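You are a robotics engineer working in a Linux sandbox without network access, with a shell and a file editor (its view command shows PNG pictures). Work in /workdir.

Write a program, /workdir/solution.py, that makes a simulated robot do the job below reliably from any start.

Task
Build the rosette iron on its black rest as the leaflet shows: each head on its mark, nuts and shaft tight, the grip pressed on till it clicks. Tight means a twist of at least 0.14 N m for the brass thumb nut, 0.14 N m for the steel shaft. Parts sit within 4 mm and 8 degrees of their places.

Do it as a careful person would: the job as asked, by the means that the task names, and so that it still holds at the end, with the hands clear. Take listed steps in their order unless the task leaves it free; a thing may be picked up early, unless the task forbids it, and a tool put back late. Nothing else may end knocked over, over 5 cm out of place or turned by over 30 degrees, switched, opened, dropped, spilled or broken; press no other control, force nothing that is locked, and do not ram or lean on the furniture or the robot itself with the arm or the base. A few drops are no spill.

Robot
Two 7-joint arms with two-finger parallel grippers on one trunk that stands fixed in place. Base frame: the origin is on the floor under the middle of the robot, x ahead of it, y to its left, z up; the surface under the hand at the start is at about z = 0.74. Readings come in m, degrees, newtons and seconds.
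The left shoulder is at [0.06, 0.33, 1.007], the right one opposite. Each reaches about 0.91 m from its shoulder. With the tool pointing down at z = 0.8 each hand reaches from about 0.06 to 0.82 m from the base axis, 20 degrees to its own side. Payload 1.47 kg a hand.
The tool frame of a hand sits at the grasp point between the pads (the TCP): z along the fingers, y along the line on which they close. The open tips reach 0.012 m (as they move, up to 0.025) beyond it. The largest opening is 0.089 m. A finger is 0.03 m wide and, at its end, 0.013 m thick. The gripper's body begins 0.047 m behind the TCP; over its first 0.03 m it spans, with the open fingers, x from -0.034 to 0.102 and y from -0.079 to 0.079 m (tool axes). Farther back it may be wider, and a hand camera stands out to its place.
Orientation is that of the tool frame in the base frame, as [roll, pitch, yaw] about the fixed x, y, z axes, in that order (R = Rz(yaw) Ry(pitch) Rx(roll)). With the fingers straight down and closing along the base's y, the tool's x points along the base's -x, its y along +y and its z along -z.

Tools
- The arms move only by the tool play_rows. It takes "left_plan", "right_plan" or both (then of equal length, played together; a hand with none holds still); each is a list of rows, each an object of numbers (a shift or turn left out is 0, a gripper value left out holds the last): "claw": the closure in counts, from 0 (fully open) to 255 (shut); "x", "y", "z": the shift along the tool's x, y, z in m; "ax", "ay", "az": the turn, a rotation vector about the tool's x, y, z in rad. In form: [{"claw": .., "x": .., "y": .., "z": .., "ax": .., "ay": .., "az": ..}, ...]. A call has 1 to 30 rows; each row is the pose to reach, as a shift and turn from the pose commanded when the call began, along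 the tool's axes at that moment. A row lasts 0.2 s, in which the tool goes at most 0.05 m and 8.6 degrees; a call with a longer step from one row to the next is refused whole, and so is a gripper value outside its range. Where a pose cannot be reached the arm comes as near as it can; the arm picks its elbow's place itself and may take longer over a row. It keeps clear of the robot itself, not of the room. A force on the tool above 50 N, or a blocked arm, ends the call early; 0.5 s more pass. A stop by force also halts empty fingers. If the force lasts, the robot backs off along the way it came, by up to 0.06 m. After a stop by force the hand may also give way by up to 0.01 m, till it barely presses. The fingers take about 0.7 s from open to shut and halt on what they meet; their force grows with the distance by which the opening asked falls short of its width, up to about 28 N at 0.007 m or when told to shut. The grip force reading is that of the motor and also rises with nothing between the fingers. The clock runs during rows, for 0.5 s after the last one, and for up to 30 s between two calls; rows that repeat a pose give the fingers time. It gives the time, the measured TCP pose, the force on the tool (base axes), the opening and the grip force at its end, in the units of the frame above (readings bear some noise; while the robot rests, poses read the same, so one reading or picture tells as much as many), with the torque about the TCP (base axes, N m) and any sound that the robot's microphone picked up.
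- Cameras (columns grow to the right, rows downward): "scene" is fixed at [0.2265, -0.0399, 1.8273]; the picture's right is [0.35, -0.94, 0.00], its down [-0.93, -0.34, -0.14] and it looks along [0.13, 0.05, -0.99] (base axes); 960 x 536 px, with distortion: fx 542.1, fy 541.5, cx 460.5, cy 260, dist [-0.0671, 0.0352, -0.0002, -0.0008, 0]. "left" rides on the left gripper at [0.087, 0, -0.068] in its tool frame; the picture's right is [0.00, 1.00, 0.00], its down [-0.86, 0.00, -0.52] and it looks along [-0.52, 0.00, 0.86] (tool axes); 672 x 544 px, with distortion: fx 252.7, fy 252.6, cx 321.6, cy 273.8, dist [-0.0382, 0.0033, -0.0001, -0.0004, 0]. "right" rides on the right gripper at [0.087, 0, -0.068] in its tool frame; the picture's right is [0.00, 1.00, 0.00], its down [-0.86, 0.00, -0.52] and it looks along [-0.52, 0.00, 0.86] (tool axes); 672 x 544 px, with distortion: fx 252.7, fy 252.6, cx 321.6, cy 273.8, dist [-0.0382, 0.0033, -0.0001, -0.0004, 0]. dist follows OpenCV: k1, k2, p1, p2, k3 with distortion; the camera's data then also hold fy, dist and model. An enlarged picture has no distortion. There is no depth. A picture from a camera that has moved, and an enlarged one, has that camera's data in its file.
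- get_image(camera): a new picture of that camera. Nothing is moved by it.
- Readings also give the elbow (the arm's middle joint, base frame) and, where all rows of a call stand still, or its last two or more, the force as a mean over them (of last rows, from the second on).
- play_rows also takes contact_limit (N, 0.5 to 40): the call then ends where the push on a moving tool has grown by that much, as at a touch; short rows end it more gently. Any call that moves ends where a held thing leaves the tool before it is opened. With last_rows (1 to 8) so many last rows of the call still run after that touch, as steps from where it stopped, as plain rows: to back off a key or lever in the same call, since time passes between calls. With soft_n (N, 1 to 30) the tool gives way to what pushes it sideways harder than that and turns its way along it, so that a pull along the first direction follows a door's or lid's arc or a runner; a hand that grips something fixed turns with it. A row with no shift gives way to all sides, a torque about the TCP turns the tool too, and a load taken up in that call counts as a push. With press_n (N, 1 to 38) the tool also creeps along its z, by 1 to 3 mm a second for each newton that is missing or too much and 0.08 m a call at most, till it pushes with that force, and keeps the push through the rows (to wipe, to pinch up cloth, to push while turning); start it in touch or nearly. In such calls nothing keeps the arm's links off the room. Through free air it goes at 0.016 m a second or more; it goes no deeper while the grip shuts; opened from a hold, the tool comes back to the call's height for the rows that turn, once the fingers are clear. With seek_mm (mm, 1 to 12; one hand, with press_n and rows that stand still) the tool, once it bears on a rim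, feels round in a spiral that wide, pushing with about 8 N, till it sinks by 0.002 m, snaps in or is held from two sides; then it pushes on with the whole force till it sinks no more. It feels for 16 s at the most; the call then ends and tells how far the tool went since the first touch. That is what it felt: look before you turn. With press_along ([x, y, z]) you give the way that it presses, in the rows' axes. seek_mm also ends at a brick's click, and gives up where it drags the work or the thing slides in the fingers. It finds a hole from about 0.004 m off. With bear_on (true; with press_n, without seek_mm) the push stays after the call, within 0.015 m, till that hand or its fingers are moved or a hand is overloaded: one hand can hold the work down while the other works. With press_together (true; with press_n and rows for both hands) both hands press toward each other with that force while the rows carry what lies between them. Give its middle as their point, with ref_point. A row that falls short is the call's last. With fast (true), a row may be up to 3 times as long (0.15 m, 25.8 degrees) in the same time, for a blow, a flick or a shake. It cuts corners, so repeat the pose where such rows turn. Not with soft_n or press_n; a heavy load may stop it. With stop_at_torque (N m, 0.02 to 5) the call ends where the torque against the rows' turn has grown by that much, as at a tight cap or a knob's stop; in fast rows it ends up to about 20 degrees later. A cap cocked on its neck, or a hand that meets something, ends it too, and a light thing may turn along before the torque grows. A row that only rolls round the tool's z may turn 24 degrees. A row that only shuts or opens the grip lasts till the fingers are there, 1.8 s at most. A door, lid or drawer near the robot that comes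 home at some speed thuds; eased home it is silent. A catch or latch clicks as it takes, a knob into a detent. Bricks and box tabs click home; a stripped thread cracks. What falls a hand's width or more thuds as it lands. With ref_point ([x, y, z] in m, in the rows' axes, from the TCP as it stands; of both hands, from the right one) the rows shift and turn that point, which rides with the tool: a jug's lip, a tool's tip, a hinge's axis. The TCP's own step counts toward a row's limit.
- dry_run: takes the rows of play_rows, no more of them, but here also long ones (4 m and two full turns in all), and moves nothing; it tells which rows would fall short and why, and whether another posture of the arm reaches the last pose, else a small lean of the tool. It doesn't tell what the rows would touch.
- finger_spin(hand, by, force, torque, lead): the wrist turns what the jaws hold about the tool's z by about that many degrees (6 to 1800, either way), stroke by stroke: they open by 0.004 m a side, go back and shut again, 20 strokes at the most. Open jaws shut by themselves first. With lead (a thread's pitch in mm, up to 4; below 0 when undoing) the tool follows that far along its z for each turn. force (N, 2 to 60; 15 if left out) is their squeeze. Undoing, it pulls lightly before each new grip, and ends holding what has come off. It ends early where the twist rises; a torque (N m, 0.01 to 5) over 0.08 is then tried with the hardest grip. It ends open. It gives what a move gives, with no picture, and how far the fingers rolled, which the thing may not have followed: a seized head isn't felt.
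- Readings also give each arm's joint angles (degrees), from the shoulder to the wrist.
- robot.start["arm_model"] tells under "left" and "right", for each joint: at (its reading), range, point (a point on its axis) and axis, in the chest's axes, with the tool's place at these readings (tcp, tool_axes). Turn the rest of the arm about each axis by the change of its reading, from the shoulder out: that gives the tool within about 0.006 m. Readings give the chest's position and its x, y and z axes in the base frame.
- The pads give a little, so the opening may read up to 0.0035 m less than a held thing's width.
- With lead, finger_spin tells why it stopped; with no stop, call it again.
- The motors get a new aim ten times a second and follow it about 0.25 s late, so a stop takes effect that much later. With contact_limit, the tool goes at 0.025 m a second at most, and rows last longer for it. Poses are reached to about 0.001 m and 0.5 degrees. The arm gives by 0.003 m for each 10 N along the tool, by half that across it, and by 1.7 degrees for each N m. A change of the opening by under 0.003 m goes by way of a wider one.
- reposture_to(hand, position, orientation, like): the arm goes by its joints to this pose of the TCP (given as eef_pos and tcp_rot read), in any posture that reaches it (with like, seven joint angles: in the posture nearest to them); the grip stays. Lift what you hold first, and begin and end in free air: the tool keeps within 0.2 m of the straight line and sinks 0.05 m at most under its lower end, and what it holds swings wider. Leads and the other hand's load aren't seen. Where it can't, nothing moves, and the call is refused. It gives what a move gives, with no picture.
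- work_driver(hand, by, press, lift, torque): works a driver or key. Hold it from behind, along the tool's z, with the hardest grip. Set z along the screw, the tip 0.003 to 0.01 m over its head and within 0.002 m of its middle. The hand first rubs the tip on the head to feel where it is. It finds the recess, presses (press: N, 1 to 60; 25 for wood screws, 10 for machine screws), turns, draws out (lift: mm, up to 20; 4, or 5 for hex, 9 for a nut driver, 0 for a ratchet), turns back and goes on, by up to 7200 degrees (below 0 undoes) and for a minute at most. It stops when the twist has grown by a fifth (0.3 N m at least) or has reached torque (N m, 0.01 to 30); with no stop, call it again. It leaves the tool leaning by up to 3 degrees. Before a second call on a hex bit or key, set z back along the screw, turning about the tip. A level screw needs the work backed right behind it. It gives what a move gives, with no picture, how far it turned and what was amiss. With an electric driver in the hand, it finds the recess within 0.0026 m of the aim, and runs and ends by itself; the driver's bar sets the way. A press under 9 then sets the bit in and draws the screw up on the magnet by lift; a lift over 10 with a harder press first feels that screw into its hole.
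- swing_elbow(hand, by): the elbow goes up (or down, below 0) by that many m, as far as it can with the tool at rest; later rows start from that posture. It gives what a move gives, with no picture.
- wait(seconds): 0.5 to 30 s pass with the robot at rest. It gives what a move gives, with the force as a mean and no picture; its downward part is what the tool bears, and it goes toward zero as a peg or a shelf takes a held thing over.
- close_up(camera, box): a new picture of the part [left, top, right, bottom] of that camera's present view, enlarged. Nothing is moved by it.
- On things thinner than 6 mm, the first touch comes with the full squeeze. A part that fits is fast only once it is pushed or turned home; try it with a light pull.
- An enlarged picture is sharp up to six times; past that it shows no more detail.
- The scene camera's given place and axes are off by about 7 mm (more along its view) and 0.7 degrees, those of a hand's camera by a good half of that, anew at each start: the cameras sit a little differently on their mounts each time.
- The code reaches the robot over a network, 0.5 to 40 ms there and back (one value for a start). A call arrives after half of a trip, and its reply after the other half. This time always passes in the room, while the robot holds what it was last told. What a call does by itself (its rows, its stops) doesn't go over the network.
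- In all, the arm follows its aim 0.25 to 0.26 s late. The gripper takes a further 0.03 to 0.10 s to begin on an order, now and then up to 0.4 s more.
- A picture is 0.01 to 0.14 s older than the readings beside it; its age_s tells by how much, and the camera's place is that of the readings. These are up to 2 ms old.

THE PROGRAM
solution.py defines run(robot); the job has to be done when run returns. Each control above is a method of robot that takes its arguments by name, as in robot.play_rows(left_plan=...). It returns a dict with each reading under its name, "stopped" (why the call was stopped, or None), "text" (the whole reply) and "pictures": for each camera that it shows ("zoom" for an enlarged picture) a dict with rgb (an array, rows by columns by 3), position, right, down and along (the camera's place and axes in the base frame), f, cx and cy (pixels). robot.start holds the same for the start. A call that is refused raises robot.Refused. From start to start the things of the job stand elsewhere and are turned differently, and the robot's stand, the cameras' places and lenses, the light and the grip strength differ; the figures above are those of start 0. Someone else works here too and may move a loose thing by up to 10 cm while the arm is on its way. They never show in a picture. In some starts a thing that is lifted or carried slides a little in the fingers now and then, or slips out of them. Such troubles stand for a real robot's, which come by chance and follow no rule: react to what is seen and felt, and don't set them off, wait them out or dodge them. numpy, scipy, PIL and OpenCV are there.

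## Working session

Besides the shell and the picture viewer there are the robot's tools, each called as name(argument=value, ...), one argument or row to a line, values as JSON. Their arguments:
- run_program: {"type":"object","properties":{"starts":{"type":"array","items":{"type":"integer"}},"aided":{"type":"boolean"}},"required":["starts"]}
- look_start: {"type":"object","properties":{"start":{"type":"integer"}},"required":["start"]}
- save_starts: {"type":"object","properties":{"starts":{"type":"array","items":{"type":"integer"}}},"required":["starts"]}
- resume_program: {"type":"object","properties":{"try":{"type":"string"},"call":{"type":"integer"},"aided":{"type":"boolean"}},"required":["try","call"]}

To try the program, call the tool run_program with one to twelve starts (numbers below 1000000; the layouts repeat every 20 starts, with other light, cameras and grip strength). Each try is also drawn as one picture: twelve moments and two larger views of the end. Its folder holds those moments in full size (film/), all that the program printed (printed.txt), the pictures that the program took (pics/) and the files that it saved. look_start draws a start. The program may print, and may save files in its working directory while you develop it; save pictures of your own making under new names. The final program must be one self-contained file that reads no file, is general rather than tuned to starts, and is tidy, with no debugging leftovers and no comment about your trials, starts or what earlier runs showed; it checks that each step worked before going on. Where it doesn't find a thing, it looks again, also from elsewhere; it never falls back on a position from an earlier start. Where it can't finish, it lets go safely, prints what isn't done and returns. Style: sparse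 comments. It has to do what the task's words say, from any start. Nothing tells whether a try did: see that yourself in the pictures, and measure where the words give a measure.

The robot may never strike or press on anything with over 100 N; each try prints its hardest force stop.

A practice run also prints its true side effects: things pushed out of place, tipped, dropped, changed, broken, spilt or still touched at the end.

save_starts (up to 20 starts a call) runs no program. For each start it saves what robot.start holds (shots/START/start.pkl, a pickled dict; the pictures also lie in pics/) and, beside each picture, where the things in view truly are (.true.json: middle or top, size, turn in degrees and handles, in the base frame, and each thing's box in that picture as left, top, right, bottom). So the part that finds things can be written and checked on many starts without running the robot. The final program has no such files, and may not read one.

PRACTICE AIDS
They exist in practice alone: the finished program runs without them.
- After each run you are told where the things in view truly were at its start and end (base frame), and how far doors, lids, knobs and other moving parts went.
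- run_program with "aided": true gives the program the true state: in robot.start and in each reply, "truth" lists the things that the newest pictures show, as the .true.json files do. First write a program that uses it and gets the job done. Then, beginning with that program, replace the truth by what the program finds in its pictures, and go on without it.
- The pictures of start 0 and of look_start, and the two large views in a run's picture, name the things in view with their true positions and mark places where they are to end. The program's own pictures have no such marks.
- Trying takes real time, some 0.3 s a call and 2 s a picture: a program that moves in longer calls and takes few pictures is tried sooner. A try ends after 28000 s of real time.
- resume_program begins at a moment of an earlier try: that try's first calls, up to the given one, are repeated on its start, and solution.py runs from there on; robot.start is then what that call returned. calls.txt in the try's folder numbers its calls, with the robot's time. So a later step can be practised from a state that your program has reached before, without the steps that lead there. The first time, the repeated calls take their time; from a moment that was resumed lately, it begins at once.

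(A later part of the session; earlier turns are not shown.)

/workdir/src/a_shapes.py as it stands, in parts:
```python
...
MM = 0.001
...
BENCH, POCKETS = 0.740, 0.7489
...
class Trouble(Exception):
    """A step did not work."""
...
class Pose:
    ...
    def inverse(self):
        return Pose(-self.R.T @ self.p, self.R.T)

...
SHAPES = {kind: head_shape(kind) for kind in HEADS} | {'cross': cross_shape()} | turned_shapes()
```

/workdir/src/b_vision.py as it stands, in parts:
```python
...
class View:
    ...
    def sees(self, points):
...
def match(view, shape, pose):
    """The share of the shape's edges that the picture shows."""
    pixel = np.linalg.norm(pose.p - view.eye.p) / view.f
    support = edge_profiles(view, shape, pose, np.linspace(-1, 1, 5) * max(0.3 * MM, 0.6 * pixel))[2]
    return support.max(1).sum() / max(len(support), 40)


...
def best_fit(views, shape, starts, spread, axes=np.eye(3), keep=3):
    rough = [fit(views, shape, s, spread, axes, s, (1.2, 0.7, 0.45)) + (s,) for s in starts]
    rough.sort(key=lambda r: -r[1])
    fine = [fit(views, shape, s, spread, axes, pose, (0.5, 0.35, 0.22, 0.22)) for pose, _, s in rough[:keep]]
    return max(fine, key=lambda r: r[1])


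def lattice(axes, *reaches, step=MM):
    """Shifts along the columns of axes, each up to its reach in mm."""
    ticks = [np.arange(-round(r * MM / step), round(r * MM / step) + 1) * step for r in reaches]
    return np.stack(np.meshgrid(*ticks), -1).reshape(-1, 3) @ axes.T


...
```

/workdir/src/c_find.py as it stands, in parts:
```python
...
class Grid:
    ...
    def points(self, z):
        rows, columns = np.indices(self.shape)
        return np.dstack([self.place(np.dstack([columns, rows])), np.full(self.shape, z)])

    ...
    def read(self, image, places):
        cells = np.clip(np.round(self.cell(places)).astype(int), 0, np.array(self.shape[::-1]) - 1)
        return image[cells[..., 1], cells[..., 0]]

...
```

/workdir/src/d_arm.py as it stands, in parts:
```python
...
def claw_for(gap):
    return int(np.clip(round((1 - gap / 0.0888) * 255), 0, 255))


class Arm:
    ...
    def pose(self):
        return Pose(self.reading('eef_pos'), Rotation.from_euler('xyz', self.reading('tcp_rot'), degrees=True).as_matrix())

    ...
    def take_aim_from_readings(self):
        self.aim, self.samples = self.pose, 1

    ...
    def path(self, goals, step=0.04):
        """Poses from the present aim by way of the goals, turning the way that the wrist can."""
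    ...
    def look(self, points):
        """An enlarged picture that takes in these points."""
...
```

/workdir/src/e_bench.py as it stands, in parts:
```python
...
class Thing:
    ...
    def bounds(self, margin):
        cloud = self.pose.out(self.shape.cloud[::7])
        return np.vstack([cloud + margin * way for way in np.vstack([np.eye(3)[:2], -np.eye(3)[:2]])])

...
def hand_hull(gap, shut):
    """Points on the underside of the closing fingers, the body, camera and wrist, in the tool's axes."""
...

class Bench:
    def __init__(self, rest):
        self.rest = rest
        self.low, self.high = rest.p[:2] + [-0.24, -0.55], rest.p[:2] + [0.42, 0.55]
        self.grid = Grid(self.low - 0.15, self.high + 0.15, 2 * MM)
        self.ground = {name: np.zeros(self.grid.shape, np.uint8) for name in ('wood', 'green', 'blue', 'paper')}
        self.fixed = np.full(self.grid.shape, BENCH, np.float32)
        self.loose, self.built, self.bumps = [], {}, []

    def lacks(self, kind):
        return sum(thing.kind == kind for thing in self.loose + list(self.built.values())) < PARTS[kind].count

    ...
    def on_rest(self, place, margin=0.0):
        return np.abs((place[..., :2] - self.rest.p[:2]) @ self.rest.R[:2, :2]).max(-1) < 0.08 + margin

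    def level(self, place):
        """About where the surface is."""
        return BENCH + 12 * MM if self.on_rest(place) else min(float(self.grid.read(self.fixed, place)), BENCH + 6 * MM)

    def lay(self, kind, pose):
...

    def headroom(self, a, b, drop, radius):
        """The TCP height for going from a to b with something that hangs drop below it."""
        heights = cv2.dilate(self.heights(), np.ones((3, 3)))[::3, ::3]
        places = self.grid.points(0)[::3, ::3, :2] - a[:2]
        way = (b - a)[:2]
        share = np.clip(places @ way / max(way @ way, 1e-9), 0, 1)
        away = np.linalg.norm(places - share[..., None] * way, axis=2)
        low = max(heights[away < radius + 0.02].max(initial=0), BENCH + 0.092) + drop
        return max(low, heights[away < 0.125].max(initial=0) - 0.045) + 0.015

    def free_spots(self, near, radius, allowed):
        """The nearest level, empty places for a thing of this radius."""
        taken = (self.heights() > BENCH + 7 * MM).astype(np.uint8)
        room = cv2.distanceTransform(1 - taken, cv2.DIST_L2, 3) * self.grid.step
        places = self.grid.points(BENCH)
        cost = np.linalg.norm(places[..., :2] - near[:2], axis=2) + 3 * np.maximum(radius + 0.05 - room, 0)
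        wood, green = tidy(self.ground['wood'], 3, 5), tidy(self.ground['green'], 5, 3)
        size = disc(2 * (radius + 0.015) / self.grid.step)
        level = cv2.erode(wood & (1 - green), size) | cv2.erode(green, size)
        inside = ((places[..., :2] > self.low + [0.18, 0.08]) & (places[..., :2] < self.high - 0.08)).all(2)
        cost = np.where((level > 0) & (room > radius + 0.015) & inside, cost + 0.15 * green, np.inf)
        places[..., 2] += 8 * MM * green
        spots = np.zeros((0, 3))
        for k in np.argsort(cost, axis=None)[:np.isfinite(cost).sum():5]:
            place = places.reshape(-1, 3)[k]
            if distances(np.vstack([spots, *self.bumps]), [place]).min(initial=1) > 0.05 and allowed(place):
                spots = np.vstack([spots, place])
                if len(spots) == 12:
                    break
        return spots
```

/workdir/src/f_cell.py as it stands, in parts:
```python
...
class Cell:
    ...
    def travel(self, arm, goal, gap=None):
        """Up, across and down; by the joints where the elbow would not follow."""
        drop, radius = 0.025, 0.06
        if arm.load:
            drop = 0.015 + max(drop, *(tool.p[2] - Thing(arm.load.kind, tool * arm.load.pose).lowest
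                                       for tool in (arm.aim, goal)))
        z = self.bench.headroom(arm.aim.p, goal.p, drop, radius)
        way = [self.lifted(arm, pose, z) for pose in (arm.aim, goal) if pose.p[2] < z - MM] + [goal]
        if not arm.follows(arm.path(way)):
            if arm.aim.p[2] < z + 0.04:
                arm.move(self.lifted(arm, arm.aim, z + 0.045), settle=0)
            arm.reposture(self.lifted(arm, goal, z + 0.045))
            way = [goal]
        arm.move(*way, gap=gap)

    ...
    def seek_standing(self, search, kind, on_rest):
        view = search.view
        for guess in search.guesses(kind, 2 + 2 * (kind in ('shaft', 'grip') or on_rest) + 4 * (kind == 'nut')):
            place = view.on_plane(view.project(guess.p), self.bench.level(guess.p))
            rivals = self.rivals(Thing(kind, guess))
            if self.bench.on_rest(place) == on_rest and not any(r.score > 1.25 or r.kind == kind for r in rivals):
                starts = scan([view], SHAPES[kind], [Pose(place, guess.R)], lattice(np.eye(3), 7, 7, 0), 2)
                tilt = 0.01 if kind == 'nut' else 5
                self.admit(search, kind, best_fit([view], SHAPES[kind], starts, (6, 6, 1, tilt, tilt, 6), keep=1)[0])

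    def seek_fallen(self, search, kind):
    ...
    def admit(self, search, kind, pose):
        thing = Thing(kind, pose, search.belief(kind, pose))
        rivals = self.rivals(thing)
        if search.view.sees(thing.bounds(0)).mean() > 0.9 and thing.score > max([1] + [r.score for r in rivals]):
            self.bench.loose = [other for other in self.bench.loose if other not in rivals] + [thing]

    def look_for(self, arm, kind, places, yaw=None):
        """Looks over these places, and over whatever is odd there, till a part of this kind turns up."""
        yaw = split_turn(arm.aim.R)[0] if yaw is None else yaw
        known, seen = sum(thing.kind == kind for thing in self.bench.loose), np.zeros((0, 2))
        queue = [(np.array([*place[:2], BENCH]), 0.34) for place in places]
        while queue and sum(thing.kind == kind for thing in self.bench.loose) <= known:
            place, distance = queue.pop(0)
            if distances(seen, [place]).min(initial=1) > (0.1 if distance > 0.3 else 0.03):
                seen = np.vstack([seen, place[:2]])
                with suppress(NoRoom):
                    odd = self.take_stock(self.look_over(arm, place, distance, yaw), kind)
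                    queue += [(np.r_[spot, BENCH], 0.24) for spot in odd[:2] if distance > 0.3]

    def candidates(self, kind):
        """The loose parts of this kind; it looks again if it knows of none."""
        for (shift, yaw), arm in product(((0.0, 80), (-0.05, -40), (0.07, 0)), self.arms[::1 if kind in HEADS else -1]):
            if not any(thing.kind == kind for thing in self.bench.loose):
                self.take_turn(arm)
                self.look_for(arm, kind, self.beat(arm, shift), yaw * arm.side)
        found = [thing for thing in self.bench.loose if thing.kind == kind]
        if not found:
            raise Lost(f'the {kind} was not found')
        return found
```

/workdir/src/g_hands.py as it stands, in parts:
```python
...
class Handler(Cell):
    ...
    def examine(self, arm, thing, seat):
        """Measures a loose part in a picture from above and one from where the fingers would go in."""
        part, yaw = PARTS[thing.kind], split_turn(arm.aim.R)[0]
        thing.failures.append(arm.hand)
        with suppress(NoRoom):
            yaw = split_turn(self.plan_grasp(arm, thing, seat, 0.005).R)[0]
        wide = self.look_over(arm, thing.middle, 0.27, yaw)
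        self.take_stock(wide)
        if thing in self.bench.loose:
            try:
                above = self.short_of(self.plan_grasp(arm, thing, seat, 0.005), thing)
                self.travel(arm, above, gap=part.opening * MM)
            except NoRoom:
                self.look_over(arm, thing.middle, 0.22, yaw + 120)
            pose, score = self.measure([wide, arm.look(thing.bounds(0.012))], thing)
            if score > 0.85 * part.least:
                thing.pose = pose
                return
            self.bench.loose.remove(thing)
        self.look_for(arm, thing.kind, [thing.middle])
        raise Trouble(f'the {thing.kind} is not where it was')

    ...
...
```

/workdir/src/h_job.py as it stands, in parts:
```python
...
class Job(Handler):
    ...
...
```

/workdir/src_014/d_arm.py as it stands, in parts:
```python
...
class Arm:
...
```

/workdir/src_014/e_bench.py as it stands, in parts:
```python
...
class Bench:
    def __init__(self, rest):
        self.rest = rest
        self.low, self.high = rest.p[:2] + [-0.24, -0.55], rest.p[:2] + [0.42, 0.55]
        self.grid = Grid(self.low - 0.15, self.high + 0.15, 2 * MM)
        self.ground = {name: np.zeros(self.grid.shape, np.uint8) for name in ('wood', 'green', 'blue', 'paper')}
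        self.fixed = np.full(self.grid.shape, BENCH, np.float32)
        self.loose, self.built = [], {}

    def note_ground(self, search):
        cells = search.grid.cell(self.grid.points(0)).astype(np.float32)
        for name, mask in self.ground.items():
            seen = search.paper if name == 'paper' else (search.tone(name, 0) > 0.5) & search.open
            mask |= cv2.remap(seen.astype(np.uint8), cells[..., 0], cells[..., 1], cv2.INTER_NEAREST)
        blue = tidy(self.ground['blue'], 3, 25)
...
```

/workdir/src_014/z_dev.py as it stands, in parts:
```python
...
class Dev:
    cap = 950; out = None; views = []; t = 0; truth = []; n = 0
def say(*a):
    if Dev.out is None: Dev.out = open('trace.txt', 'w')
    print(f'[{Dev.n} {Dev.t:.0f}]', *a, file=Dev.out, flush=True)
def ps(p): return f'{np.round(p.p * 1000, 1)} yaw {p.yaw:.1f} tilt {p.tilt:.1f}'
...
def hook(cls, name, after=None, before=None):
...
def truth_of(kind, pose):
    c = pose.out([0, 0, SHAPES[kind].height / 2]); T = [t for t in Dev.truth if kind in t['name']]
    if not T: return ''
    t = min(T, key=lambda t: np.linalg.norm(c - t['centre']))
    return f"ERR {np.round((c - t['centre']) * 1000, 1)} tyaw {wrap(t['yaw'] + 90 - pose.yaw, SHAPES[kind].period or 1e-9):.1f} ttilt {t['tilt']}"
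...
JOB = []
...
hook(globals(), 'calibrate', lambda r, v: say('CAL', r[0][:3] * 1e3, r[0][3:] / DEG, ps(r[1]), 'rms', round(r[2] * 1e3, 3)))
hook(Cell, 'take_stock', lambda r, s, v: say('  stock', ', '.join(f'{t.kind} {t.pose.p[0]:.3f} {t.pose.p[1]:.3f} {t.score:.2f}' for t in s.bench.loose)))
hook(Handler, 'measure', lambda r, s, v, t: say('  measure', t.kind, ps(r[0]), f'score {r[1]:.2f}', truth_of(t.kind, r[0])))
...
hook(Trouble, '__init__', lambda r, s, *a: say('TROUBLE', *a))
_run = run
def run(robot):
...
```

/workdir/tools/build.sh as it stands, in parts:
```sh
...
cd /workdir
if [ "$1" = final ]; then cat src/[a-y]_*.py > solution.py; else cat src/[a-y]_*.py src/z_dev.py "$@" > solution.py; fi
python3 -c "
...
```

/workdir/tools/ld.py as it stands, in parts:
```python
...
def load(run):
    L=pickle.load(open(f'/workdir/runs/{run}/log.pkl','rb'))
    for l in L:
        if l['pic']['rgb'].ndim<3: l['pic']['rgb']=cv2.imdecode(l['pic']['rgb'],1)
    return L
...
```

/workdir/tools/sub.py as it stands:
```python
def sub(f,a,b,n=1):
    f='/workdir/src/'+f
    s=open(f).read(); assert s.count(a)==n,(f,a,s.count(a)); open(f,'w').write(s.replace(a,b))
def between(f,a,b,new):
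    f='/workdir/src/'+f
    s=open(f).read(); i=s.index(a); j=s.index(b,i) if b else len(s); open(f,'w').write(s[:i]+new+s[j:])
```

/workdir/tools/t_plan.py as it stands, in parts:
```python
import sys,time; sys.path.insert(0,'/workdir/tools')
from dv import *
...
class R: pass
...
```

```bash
        options = [(0, clear.spun(yaw) * hold.inverse()) for yaw in range(0, 360, arm.load.shape.period or 15)]
        return (self.choose(arm, options, hand_hull(width + 0.012, width)) * hold).raised(-4 * MM)

    def present(self, arm, seat, height, around):
        """Brings the load over its seat and takes a picture of both."""
        self.go_near(arm, (seat * arm.load.pose.inverse()).raised(height))
        held = Thing(arm.load.kind, arm.pose * arm.load.pose)
        view = arm.look(np.vstack([held.bounds(8 * MM), held.bounds(0) - 0.025 * UP, around]))
        self.check_hold(arm, view)
        return view

    def check_hold(self, arm, view):
        """Finds how the load lies in the fingers; it may have slid and swung about the pads."""
        load, part, axes = arm.load, PARTS[arm.load.kind], view.tool.R
        pose, score = fit([view], load.shape, view.tool * load.pose, (0.8, 0.5, 0.4, 0.5, 0.7, 2), axes)
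        pinch = Pose(load.pose.out(UP * part.pinch * MM))
        swung = [view.tool * pinch * Pose([0, 0, 0], turn([0, pitch * DEG, 0])) * pinch.inverse() * load.pose
                 for pitch in range(-24, 25, 4)]
        slide = min(load.shape.height / MM / 2, 18)
        shifts = lattice(axes, 5 + slide * abs(axes[2, 0]), 0, slide + 3) - slide * MM * UP
        slid, slid_score = best_fit([view], load.shape, scan([view], load.shape, swung, shifts, 5), (3, 0.5, 3, 0.5, 4, 2), axes)
        if slid_score > 1.15 * score + 0.02:
            pose, score = slid, slid_score
        load.score = score / part.least
        if load.score < 0.6:
            raise Trouble(f'the {load.kind} does not lie in the fingers as it was taken')
        load.pose = view.tool.inverse() * pose
        if askew(load.pose) < 10:
            arm.jaws[1] += 0.5 * (load.pose.out(UP * part.pinch * MM)[1] - arm.jaws[1])

    def insert(self, arm, seat, joint, nudges):
        """Lowers the load onto its mate; gives the height over the seat that it got to."""
        hold = arm.load.pose
        for nudge in nudges:
            tool = Pose(seat.p + [*nudge, 0], seat.R) * hold.inverse()
            arm.move(tool.raised(max(arm.aim.p[2] - tool.p[2], joint.entry + 3 * MM)))
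            for limit in (3, 4, 5):
                arm.touch(tool.raised(joint.low - 2 * MM), limit, 2 * MM)
                height = (arm.pose * hold).p[2] - seat.p[2]
                if height < joint.high or arm.reading('wrist_force')[2] > 2 and height > joint.entry - 2.5 * MM:
                    break
            if height < joint.high:
                break
            arm.move(tool.raised(max(height, joint.entry) + 3 * MM), step=0.02, settle=0)
        return height

    def release(self, arm):
        """Lets go and rises clear of the part."""
        thing, arm.load = Thing(arm.load.kind, arm.pose * arm.load.pose), None
        arm.grip(PARTS[thing.kind].width * MM + 0.012)
        self.withdraw(arm, thing)
        return thing

    def withdraw(self, arm, thing):
        away = self.short_of(arm.aim, thing) * Pose([0, 0, -0.012])
        if arm.aim.into(away.p)[2] < 0:
            arm.move(self.lifted(arm, away, 0), step=0.025)

    def plan_set_down(self, arm, seat):
        """The tool's pose over a free place, with the load upright if it can be, else so that it lies best."""
        load, part = arm.load, PARTS[arm.load.kind]
        takers = [other for other in self.arms if self.spare(other, seat.p) > 0]

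        def allowed(place):
            far = distances([place], [arm.shoulder])[0, 0] > 0.36
            return far and self.spare(arm, place) > 0.01 and any(self.spare(other, place) > 0.01 for other in takers)

        def make(option):
            spot, swing, tool = option
            tool = upright(spot, arm.bearing(spot) + swing) * tool
            return tool if arm.spare_reach(tool * Pose([0, 0, -0.07])) > 0.01 else None

        spots = self.bench.free_spots(arm.aim.p, max(load.shape.reach, load.shape.height / 3), allowed)
        hull = hand_hull(part.width * MM + 0.012, part.width * MM)
        square = np.arctan2(load.pose.R[0, 2], -load.pose.R[2, 2]) / DEG
        options = []
        for lean in wrap(square + np.arange(0, 360, 5)):
            tool = pointing_down([0, 0, 0], 0, lean)
            held = Thing(load.kind, tool * load.pose)
            drop = max(held.lowest - tool.out(hull[hull[:, 2] > 0.015])[:, 2].min() + MM, 0)
            tilt = held.pose.tilt
            cost = tilt / 3 if tilt < part.stands else 35 + abs(tilt - part.lies) * (1 if tilt < 120 else 0.6)
            if abs(lean) < 72:
                tool.p -= [*held.middle[:2], held.lowest - drop]
                for (k, spot), swing in product(enumerate(spots), range(-150, 151, 30)):
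                    away = 0 if tilt < part.stands else abs(wrap(swing + 180 * (held.pose.R[0, 2] > 0))) / 10
                    options.append((cost + drop / MM + k / 2 + away + lean ** 2 / 500, (spot, swing, tool)))
        return self.choose(arm, options, hull, make=make)

    def set_down(self, arm, seat):
        load = arm.load
        for _ in range(3):
            tool, hold = self.plan_set_down(arm, seat), load.pose
            self.travel(arm, tool.raised(0.05))
            with suppress(Trouble):
                self.check_hold(arm, arm.look(Thing(load.kind, arm.pose * hold).bounds(0.02)))
            if np.linalg.norm(turn_of(load.pose.R @ hold.R.T)) < 3 * DEG:
                break
        arm.touch(tool.raised(-0.008), 3, 2 * MM)
        if load.score > 0.6 and Thing(load.kind, arm.pose * load.pose).lowest > self.bench.level(tool.p) + 0.012:
            self.bench.bumps.append(tool.p)
            load.score = 0
            arm.move(tool.raised(0.05), step=0.02)
            raise Trouble(f'something is in the way of the {load.kind}')
        thing = self.release(arm)
        if thing.pose.tilt < 5:
            self.bench.loose.append(Thing(thing.kind, levelled(thing.pose)))
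        else:
            self.look_for(arm, thing.kind, [thing.middle])
EOF
cat > src/h_job.py <<'EOF'


# ---------------------------------------------------------------- the leaflet's steps

SHOULDER, CROSS_TOP, HUB_TOP, GUARD_SEAT, GRIP_SEAT = 0.046, 0.004, 0.018, 0.048, 0.059
NUDGES = [np.zeros((1, 2)), np.vstack([[0, 0], polar(1.3 * MM, np.arange(0, 360, 90) * DEG)]),
          polar(2.2 * MM, np.arange(30, 360, 60) * DEG)]

# heights over the seat: where the part first meets its mate, and between which it has gone on
Joint = namedtuple('Joint', 'entry low high')
JOINTS = {kind: Joint(*np.array(heights) * MM) for kind, heights in {
    **dict.fromkeys(HEADS, (4, -3, 1.8)), 'cross': (20, -3, 2), 'nut': (16, 3.2, 9), 'shaft': (12, 2, 9),
    'guard': (47, -3, 2), 'grip': (43, -3, 20)}.items()}

NUT_PITCH, NUT_TURNS, SHAFT_PITCH, SHAFT_TURNS = 1.0 * MM, 6, 1.25 * MM, 4
PUSH, SNUG, TIGHT = 9, 0.1, 0.2


def kind_of_part(name):
    return name.split()[-1]


class Job(Handler):
    def __init__(self, robot):
        super().__init__(robot)
        self.started, self.fast = set(), set()

    def mates(self, name):
        return {'cross': HEADS, 'nut': name.split()[:1], 'shaft': ['cross'], 'guard': ['shaft'],
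                'grip': ['shaft']}.get(kind_of_part(name), [])

    def seat(self, name, arm):
        """Where a part ends up, from what is known of its mates."""
        kind, mates = kind_of_part(name), [self.bench.built[mate].pose for mate in self.mates(name)]
        if kind in HEADS:
            return arm.rest * SEATS[kind]
        if kind == 'cross':
            studs = np.array([complex(*pose.p[:2]) for pose in mates])
            yaw = np.angle(-((studs - studs.mean()) ** 4).sum()) / 4 / DEG
            return upright([studs.mean().real, studs.mean().imag, POCKETS + SHOULDER], yaw)
        height = {'nut': CROSS_TOP, 'shaft': HUB_TOP, 'guard': HUB_TOP + GUARD_SEAT, 'grip': HUB_TOP + GRIP_SEAT}[kind]
        return upright([*mates[0].out(0.1 * UP * (kind in ('guard', 'grip')))[:2], POCKETS + SHOULDER + height])

    def locate(self, view, name, spread=(1, 1, 0.2, 0.2, 0.2, 2)):
        """Refreshes the pose of a part that is already built in; tells whether it was seen."""
        thing = self.bench.built[name]
        pose, score = fit([view], thing.shape, thing.pose, spread, blurs=(1.0, 0.6, 0.35, 0.22))
        if score > 0.6 * PARTS[thing.kind].least:
            thing.pose = pose
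        return thing.pose is pose

    def nearest_arm(self, thing, seat):
        arm = min(self.arms, key=lambda arm: self.effort(arm, thing, seat))
        self.take_turn(arm)
        return arm

    def sits(self, thing, seat):
        off, joint = seat.inverse() * thing.pose, JOINTS[thing.kind]
        square = thing.kind not in HEADS or abs(wrap(off.yaw, thing.shape.period)) < 4
        upright_enough = off.tilt < (2.5 if thing.shape.period else 8)
        return square and upright_enough and np.hypot(*off.p[:2]) < 3 * MM and joint.low - MM < off.p[2] < joint.high + MM

    def place(self, name):
        """Puts a part onto its mates and sees that it sits there."""
        kind, bench = kind_of_part(name), self.bench
        seat = self.seat(name, self.arms[0])
        there = [thing for thing in bench.loose if thing.kind == kind and thing.covers(seat.p, 3 * MM)]
        if there:
            arm = self.nearest_arm(there[0], seat)
            self.examine(arm, there[0], seat)
            if self.sits(there[0], self.seat(name, arm)):
                bench.loose.remove(there[0])
                bench.built[name] = there[0]
                return
        arm = self.fetch(kind, seat)
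        seat = self.lower(arm, name)
        thing = self.release(arm)
        z = thing.pose.p[2]
        thing.pose, score = fit([arm.look(thing.bounds(5 * MM))], thing.shape, thing.pose, (1.5, 1.5, 0.5, 2, 2, 4))
        if score < 0.6 * PARTS[kind].least or not self.sits(thing, seat):
            bench.loose.append(thing)
            raise Trouble(f'the {kind} does not sit in its place')
        thing.pose = upright([*thing.pose.p[:2], seat.p[2] if thing.shape.period else z], thing.pose.yaw)
        bench.built[name] = thing

    def lower(self, arm, name):
        """Brings the load to its seat and gives the seat; the hand still holds it."""
        kind = arm.load.kind
        joint, mates = JOINTS[kind], self.mates(name)
        for nudges in NUDGES:
            seat = self.placing(arm, self.seat(name, arm))
            things = [self.bench.built[mate] for mate in mates] or [Thing(kind, seat)]
            view = self.present(arm, seat, joint.entry + 0.034, np.vstack([thing.bounds(0) for thing in things]))
            for mate in mates:
                self.locate(view, mate)
            if askew(arm.load.pose) > 32 or abs(arm.gap - PARTS[kind].width * MM) > 5 * MM:
                raise Trouble(f'the {kind} has shifted in the fingers')
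            seat = self.placing(arm, self.seat(name, arm))
            arm.clicked = False
            height = self.insert(arm, seat, joint, nudges)
            if joint.low < height < joint.high:
                return seat
            arm.move(arm.aim.raised(max(joint.entry + 0.01 - height, 0.002)), step=0.02, settle=0)
            if kind == 'nut' and height < joint.low:
                arm.load.pose = arm.load.pose * Pose(UP * arm.load.shape.height, np.diag([1.0, -1, -1]))
                raise Trouble('the nut did not catch the thread; it may be upside down')
        raise Trouble(f'the {kind} did not go on')

    def straddle(self, name, height, width, lean=0, shift=0, orbit=0):
        """Brings an open hand round a built part, the tips about this height over its seat."""
        thing = self.bench.built[name]
        arm = self.nearest_arm(thing, thing.pose)
        thing.failures.append(arm.hand)
        hand = pointing_down([0, 0, 0], 0, lean) * Pose(np.array([shift, 0, 4 * MM - finger_tip(width)]) - arm.jaws)
        opening, seat = width + 0.01, self.seat(name, arm).raised(height + 4 * MM)

        def make(yaw):
            ends = [seat.spun(yaw - swept) * hand for swept in (0, orbit)]
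            roomy = all(arm.spare_reach(self.short_of(tool, thing)) > 0.01 and abs(arm.twist(tool)) < 150 for tool in ends)
            return ends[0] if roomy and arm.posture(ends[1]) is not None else None

        now = split_turn(arm.aim.R)[0]
        options = [(abs(swing) / 200, now + swing) for swing in range(-180, 180, 15)]
        tool = self.choose(arm, options, hand_hull(opening, width), thing, make)
        self.go_near(arm, self.short_of(tool, thing) * Pose([0, 0, -0.012]), opening)
        view = arm.look(np.vstack([self.bench.built[other].bounds(0) for other in (name, *self.mates(name))]))
        for mate in self.mates(name):
            self.locate(view, mate)
        centre = self.seat(name, arm).p + UP * (height + 4 * MM)
        tool = Pose(tool.p + centre - seat.p, tool.R)
        above = self.short_of(tool, thing)
        arm.move(above)
        if arm.touch(tool, 5, 3 * MM) and np.linalg.norm(arm.pose.p - tool.p) > 1.5 * MM:
            arm.move(above, step=0.02)
            raise Trouble(f'the fingers did not get round the {thing.kind}')
        thing.failures.pop()
        span = (arm.twist(tool) - orbit, arm.twist(tool)) if lean else (-150, 150)
        return arm, Stance(centre, hand.inverse().p, np.round(hand.R.T @ -UP, 9), opening, *span)

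    def run_down(self, arm, stance, degrees, pitch):
        strokes = int(np.ceil(degrees / 300))
        for _ in range(strokes):
            if arm.drive(stance, degrees / strokes, 24, PUSH, pitch, SNUG):
                break

    def pull_tight(self, arm, stance, stroke, push):
        """Turns on slowly till the twist is felt, and felt again at once."""
        for limit in [TIGHT] * 3 + [0.85 * TIGHT] * 5:
            if arm.drive(stance, stroke, stroke / 27, push, 0, limit) and arm.drive(stance, 39, 3, push, 0, limit):
                return
        raise Trouble('the thread does not come tight')

    def head_error(self, arm, head):
        """How far a head is turned off its mark, anticlockwise."""
        thing = self.bench.built[head]
        view = arm.look(thing.bounds(3 * MM))
        spun = [thing.pose.spun(yaw) for yaw in range(0, thing.shape.period, 3)]
        starts = scan([view], thing.shape, spun, lattice(np.eye(3), 1, 1, 0))
        pose, score = best_fit([view], thing.shape, starts, (1, 1, 0.2, 0.2, 0.2, 4))
        if score < 0.2:
            raise Trouble(f'the {head} head is not seen')
        thing.pose = pose
        return wrap(pose.yaw - arm.rest.yaw, thing.shape.period)

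    def tighten_nut(self, name):
        """The head tends to turn along, so it is turned back by the loose nut before that is pulled tight."""
        head, nut = name.split()[0], self.bench.built[name]
        arm, stance = self.straddle(name, 4 * MM, PARTS['nut'].width * MM)
        if name not in self.started:
            self.started.add(name)
            self.run_down(arm, stance, 360 * NUT_TURNS - 80, NUT_PITCH)
        for _ in range(4):
            for _ in range(5):
                error = self.head_error(arm, head) - 1.5
                if abs(error) < 1.5:
                    break
                stance = stance._replace(centre=np.r_[self.bench.built[head].pose.p[:2], stance.centre[2]])
                arm.drive(stance, error, max(3, abs(error) / 25))
            self.pull_tight(arm, stance, 108, PUSH)
            if abs(self.head_error(arm, head)) < 4:
                self.fast.add(name)
                break
            arm.drive(stance, -70, 4, PUSH)
        nut.pose = self.seat(name, arm)
        self.withdraw(arm, nut)
        if name not in self.fast:
            raise Trouble(f'the {head} head does not stay on its mark')

    def tighten_shaft(self, name):
        """Runs it down by the stem, then takes the knurled foot from aslant, where the fingers have more purchase."""
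        shaft = self.bench.built[name]
        arm, stance = self.straddle(name, 42 * MM, PARTS['shaft'].width * MM)
        self.run_down(arm, stance, 360 * SHAFT_TURNS + 360, SHAFT_PITCH)
        shaft.pose = self.seat(name, arm)
        self.withdraw(arm, shaft)
        arm, stance = self.straddle(name, 4 * MM, 23 * MM, -36, 7 * MM, 54)
        self.pull_tight(arm, stance, 54, 0)
        self.fast.add(name)
        self.withdraw(arm, shaft)

    def press_grip(self, name):
        """Presses the grip down till it has clicked and is seen at its height."""
        grip = self.bench.built[name]
        arm = self.nearest_arm(grip, grip.pose)
        seat = self.seat(name, arm)
        top = pointing_down(seat.p + UP * (grip.shape.height + finger_tip(0)), split_turn(arm.aim.R)[0])
        self.go_near(arm, top.raised(JOINTS['grip'].high + 0.012))
        arm.grip()
        for force in (12, 22):
            felt = arm.touch(top.raised(-8 * MM), force, MM)
            height = arm.pose.p[2] - top.p[2]
            if felt and abs(height) < 3 * MM and (arm.clicked or force > 20):
                self.fast.add(name)
                break
        arm.move(top.raised(0.04), step=0.02)
        if name not in self.fast:
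            raise Trouble('the grip did not click home')

    def steps(self):
        """(what, method, part, where it is noted once done), in the leaflet's order."""
        built, fast = self.bench.built, self.fast
        steps = [(f'the {kind} head on its mark', self.place, kind, built) for kind in HEADS]
        steps += [('the cross on the studs', self.place, 'cross', built)]
        for head in sorted(HEADS, key=lambda kind: self.spare(self.arms[1], (self.bench.rest * SEATS[kind]).p)):
            steps += [(f'a nut on the {head} head', self.place, f'{head} nut', built),
                      (f'the nut on the {head} head tight', self.tighten_nut, f'{head} nut', fast)]
        return steps + [('the shaft on the cross', self.place, 'shaft', built),
                        ('the shaft tight', self.tighten_shaft, 'shaft', fast),
                        ('the guard on the shaft', self.place, 'guard', built),
                        ('the grip on the shaft', self.place, 'grip', built),
                        ('the grip pressed home', self.press_grip, 'grip', fast)]

    def recover(self, name):
        """Frees the hands after a trouble, and looks for what has fallen."""
        for arm in self.arms:
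            if arm.load:
                load, arm.load = arm.load, None
                arm.grip()
                if arm.gap > 3 * MM:
                    arm.load = load
                    self.set_down(arm, self.bench.rest)
                else:
                    self.after_fall(arm, name, Thing(load.kind, arm.pose * load.pose))

    def after_fall(self, arm, name, thing):
        bench, kind = self.bench, thing.kind
        start, end = arm.trail[0], thing.middle
        if bench.on_rest(end, 0.06):
            view = self.look_over(arm, bench.rest.p, 0.27, split_turn(arm.aim.R)[0])
            seat = upright(self.seat(name, arm).p, thing.pose.yaw)
            rise = JOINTS[kind].entry / 2
            starts = scan([view], thing.shape, [seat.raised(rise)], lattice(np.eye(3), 4, 4, rise / MM + 2))
            self.admit(Search(view, bench), kind, best_fit([view], thing.shape, starts, (3, 3, 3, 4, 4, 6))[0])
            if 'cross' not in bench.built:
                self.check_heads(arm, view)
            self.take_stock(view, kind)
        if bench.lacks(kind):
            self.look_for(arm, kind, [start + share * (end - start) for share in (0.1, 0.55, 1, 1.4)])

    def check_heads(self, arm, view):
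        for kind in [kind for kind in HEADS if kind in self.bench.built]:
            head = self.bench.built[kind]
            if not (self.locate(view, kind, (2, 2, 0.5, 2, 2, 4)) and self.sits(head, self.seat(kind, arm))):
                self.bench.loose.append(self.bench.built.pop(kind))

    def build(self):
        """Works through the steps; gives those that are not done."""
        steps, failures = self.steps(), Counter()
        while todo := [step for step in steps if step[2] not in step[3]]:
            what, method, name, _ = todo[0]
            if failures[what] >= 14:
                break
            try:
                self.recover(name)
                method(name)
            except Exception as trouble:
                print(f'{what}: {trouble}')
                failures[what] += 7 if isinstance(trouble, Lost) else 1
        return [step[0] for step in todo]

    def clear_hands(self):
        for arm in self.arms:
            for _ in range(2):
                with suppress(Exception):
                    if arm.load:
                        self.set_down(arm, self.bench.rest)
            with suppress(Exception):
                if arm.load:
                    arm.touch(arm.aim.raised(BENCH - arm.aim.p[2]), 3, 4 * MM)
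                    self.release(arm)
            for _ in range(2):
                with suppress(Exception):
                    if np.linalg.norm(arm.aim.p - arm.home.p) > 0.01:
                        self.travel(arm, arm.home)


def run(robot):
    job = Job(robot)
    for _ in range(3):
        try:
            job.set_up()
            break
        except Exception as trouble:
            print(f'Looking round: {trouble}')
    else:
        print('Not done: no part of the iron is built.')
        return
    left = job.build()
    job.clear_hands()
    print(f'Not done: {"; ".join(left)}.' if left else 'The iron is built.')
EOF
sed -i 's/^from collections import namedtuple/from collections import Counter, namedtuple/' src/a_shapes.py
```

```text
(no output)
```

```bash
cd /workdir; cat > /tmp/e3.py <<'EOF'
import sys; sys.path.insert(0,'/workdir/tools')
from sub import *
f='e_bench.py'
sub(f,'''        return BENCH + 12 * MM if self.on_rest(place) else min(float(self.grid.read(self.fixed, place)), BENCH + 6 * MM)
''','''        return BENCH + (12 if self.on_rest(place) else 4) * MM
''')
sub(f,'''        self.loose, self.built, self.bumps = [], {}, []
''','''        self.loose, self.built = [], {}
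        self.bumps, self.doubted = [], []

    def doubt(self, thing):
        self.loose.remove(thing)
        self.doubted.append(thing)
''')
between(f,'    def headroom(','    def free_spots','''    def headroom(self, a, b, load):
        """The TCP height for going from pose a to pose b."""
        heights = cv2.dilate(self.heights(), np.ones((3, 3)))[::3, ::3]
        places = self.grid.points(0)[::3, ::3, :2] - a.p[:2]
        way = (b.p - a.p)[:2]
        share = np.clip(places @ way / max(way @ way, 1e-9), 0, 1)
        away = np.linalg.norm(places - share[..., None] * way, axis=2)
        drop = 0.025
        if load:
            drop = 0.015 + max(drop, *(tool.p[2] - Thing(load.kind, tool * load.pose).lowest for tool in (a, b)))
        body = np.vstack([BODY @ tool.R.T for tool in (a, b)])
        body = body[body[:, 2] < 0.08]
        tips = max(heights[away < 0.08].max(initial=0), BENCH + 0.092) + drop
        return max(tips, heights[away < np.hypot(*body.T[:2]).max() + 0.007].max(initial=0) - body[:, 2].min()) + 0.015

''')
sub(f,'''class Bench:
''','''BODY = np.array([point for point in hand_hull(0.02, 0.02) if point[2] < -0.04])


class Bench:
''')
f='f_cell.py'
between(f,'        drop, radius = 0.025, 0.06','        way = [self.lifted','''        z = self.bench.headroom(arm.aim, goal, arm.load)
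''')
sub(f,'''                tilt = 0.01 if kind == 'nut' else 5
                self.admit(search, kind, best_fit([view], SHAPES[kind], starts, (6, 6, 1, tilt, tilt, 6), keep=1)[0])
''','''                spread = (6, 6, 0.5, 0.01, 0.01, 6) if kind == 'nut' else (6, 6, 3, 5, 5, 6)
                self.admit(search, kind, best_fit([view], SHAPES[kind], starts, spread, keep=1)[0])
''')
sub(f,'''        if search.view.sees(thing.bounds(0)).mean() > 0.9 and thing.score > max([1] + [r.score for r in rivals]):
''','''        doubts = sum(other.kind == kind and np.linalg.norm(other.middle - thing.middle) < 0.02 for other in self.bench.doubted)
        if search.view.sees(thing.bounds(0)).mean() > 0.9 and thing.score > max([1 + 0.3 * doubts] + [r.score for r in rivals]):
''')
sub(f,'''        while queue and sum(thing.kind == kind for thing in self.bench.loose) <= known:''','''        while queue and self.bench.lacks(kind) and sum(thing.kind == kind for thing in self.bench.loose) <= known:''')
sub(f,'''        if not found:
''','''        if not found:
            self.bench.doubted.clear()
''')
f='g_hands.py'
sub(f,'''            self.bench.loose.remove(thing)
        self.look_for''','''            self.bench.doubt(thing)
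        self.look_for''')
sub(f,'''            self.bench.loose.remove(thing)
            self.look_for''','''            self.bench.doubt(thing)
            self.look_for''')
f='h_job.py'
sub(f,'stroke / 27','stroke / 26')
sub(f,"            arm.clicked = False\n","            self.arms[0].clicked = self.arms[1].clicked = False\n")
sub(f,"(arm.clicked or force > 20)","(any(each.clicked for each in self.arms) or force > 20)")
f='z_dev.py'
between(f,"hook(Cell, 'take_stock'","_run = run",'''hook(Cell, 'take_stock', lambda r, s, v, lost=None: say('  stock', lost, len(r), ', '.join(f'{t.kind} {t.pose.p[0]:.3f} {t.pose.p[1]:.3f} t{t.pose.tilt:.0f} {t.score:.2f}' for t in s.bench.loose if lost in (None, t.kind))) or lost and say('  LOST', lost, 'truth', [(t['centre'], t['tilt']) for t in Dev.truth if lost in t['name'] and abs(t['centre'][2] - 0.805) > 0.0005], 'known', [(np.round(t.middle, 3).tolist(), round(t.pose.tilt), round(t.score, 2)) for t in s.bench.loose if t.kind == lost]))
hook(Handler, 'measure', lambda r, s, v, t: say('  measure', t.kind, ps(r[0]), f'score {r[1]:.2f}', truth_of(t.kind, r[0])))
hook(Handler, 'pick', lambda r, s, arm, *a: say('  picked', arm.hand, arm.load.kind, ps(arm.load.pose), 'lean', round(180 - arm.aim.tilt)))
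hook(Handler, 'release', lambda r, s, arm: say('  released', r.kind, ps(r.pose), 'lean', round(180 - arm.aim.tilt)))
hook(Handler, 'check_hold', lambda r, s, arm, v: say('  hold', arm.load.kind, ps(arm.load.pose), f'score {arm.load.score:.2f}', truth_of(arm.load.kind, v.tool * arm.load.pose)), lambda s, arm, v: say('  prior', ps(arm.load.pose)))
hook(Handler, 'insert', lambda r, s, arm, seat, *a: say('  inserted', arm.load.kind, round(r * 1e3, 1)), lambda s, arm, seat, *a: say('  insert at', ps(seat)))
hook(Job, 'locate', lambda r, s, v, name, *a: say('  locate', name, r, ps(s.bench.built[name].pose), f'score {match(v, s.bench.built[name].shape, s.bench.built[name].pose):.2f}', truth_of(s.bench.built[name].kind, s.bench.built[name].pose)))
hook(Job, 'sits', lambda r, s, t, seat: say('  sits', r, t.kind, ps(seat.inverse() * t.pose), truth_of(t.kind, t.pose)))
hook(Job, 'head_error', lambda r, s, arm, head: say('  HEAD', head, arm.hand[0], round(r, 1), [(t['yaw']) for t in Dev.truth if np.hypot(*(np.array(t['centre'][:2]) - s.bench.built[head].pose.p[:2])) < 0.012]))
for _m in ('place', 'tighten_nut', 'tighten_shaft', 'press_grip'):
    hook(Job, _m, lambda r, s, name: say('DONE', name, f'cpu {time.process_time():.0f}'), lambda s, name, _m=_m: say('STEP', _m, name))
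import builtins
def print(*a):
    e = sys.exc_info()[1]
    if e is not None and not isinstance(e, Halt):
        say('TROUBLE', *a)
        if not isinstance(e, Trouble): say(traceback.format_exc())
    builtins.print(f'[{Dev.n}]', *[str(x)[:110] for x in a])
''')
sub(f,'cap = 950','cap = 2200')
EOF
python3 /tmp/e3.py
cat > exp/shaft.py <<'EOF'

# experiment: how far the shaft turns in each stroke
def _peek(r, arm, stance, degrees, *a):
    if 'shaft' in JOB[0].bench.built and (r or stance.axis[2] != 1):
        arm.look(stance.centre + lattice(np.eye(3), 30, 30, 0, step=0.03))
        say('  SHAFT', degrees, r, [(t['name'][-5:], t['yaw']) for t in Dev.truth if 'shaft' in t['name'] or 'cross' in t['name']])
hook(Arm, 'drive', _peek)
hook(Job, 'straddle', lambda r, s, name, *a: name == 'shaft' and say('  SHAFT start', [(t['name'][-5:], t['yaw']) for t in Dev.truth if 'shaft' in t['name'] or 'cross' in t['name']]))
EOF
cat > exp/slip.py <<'EOF'

# experiment: let go of the load on the way now and then
SLIP = dict(p=0.3, rng=None, last=None, kinds=None, most=6, n=0)
_play = Arm.play
def play(self, rows, **options):
    if SLIP['rng'] is None: SLIP['rng'] = np.random.default_rng(int(abs(self.robot.start['right_eef_pos'][0]) * 1e4 + abs(self.robot.start['left_eef_pos'][1]) * 1e8))
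    rng = SLIP['rng']
    if self.load is not None and self.load is not SLIP['last'] and not options and len(rows) > 5:
        SLIP['last'] = self.load; kind = self.load.kind
        first = kind not in SLIP.setdefault('seen', set())
        p = {'nut': 0.25, 'shaft': 0.7, 'grip': 0.7, 'guard': 0.5, 'cross': 0.4}.get(kind, 0.25) if first else 0.06
        if rng.random() < p and SLIP['n'] < SLIP['most']:
            SLIP['seen'].add(kind); SLIP['n'] += 1
            k = int(rng.integers(1, max(2, min(len(rows) - 3, 7))))
            rows = [dict(r) for r in rows[:k + 3]]
            rows[k]['claw'] = claw_for(self.gap + 0.014); rows[k + 2]['claw'] = 255
            say('DROP', kind, 'row', k)
            load, self.load = self.load, None
            _play(self, rows); _play(self, [{'claw': 255}])
            self.load = load; self.take_aim_from_readings()
            raise Trouble(f'the {kind} slipped (made)')
    return _play(self, rows, **options)
Arm.play = play
EOF
tools/build.sh exp/shaft.py; python3 tools/t_plan.py 2>&1 | cut -c1-250 | tail -22
```

```text
1905 solution.py
0 12 5.9s []
1 12 6.7s ['nut[ 0.796 -0.11 ] r lean 12 hold [ 2.753  0.    30.195] there 0.03']
2 12 4.5s []
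3 12 5.4s []
4 12 5.1s []
5 12 6.7s ['flower[0.363 0.538] l lean 12 hold [ 6.653  0.    44.478] there 0.21']
6 12 5.0s []
7 12 6.1s []
8 12 6.1s []
9 12 5.8s []
10 12 9.6s []
11 12 6.5s []
12 12 5.5s []
13 12 18.9s ['nut[ 0.267 -0.296] r lean 6 hold [ 0.627  0.    27.894] there 0.07']
14 12 5.6s []
15 12 5.4s []
16 12 4.8s []
17 12 5.2s []
18 12 5.2s []
19 12 9.5s ['nut[0.565 0.07 ] l lean 12 hold [ 1.247 -0.    29.395] there 0.21']
```

```bash
cd /workdir && ls && ls src exp tools && wc -l src/* && cat tools/build.sh
```

```text
cal10.pkl
cal2.pkl
exp
pics
runs
shots
solution.py
src
src_014
start0
tools
v
exp:
base.py
e1.py
e2.py
e3.py
e4.py
e5.py
e6.py
e7.py
e8.py
shaft.py
slip.py
x1.py
x2.py

src:
a_shapes.py
b_vision.py
c_find.py
d_arm.py
e_bench.py
f_cell.py
g_hands.py
h_job.py
z_dev.py

tools:
build.sh
cal0.py
dv.py
ev.sh
ja.py
ld.py
lm.py
lv.py
meas.py
mont.py
ortho0.py
scr.py
sub.py
t_cal.py
t_det.py
t_plan.py
tr.sh
  227 src/a_shapes.py
  174 src/b_vision.py
  226 src/c_find.py
  249 src/d_arm.py
  157 src/e_bench.py
  196 src/f_cell.py
  276 src/g_hands.py
  310 src/h_job.py
   82 src/z_dev.py
 1897 total
#!/bin/bash
# usage: build.sh [final | extra files]
cd /workdir
if [ "$1" = final ]; then cat src/[a-y]_*.py > solution.py; else cat src/[a-y]_*.py src/z_dev.py "$@" > solution.py; fi
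python3 -c "
import runpy; runpy.run_path('/workdir/solution.py')" && wc -l solution.py
```

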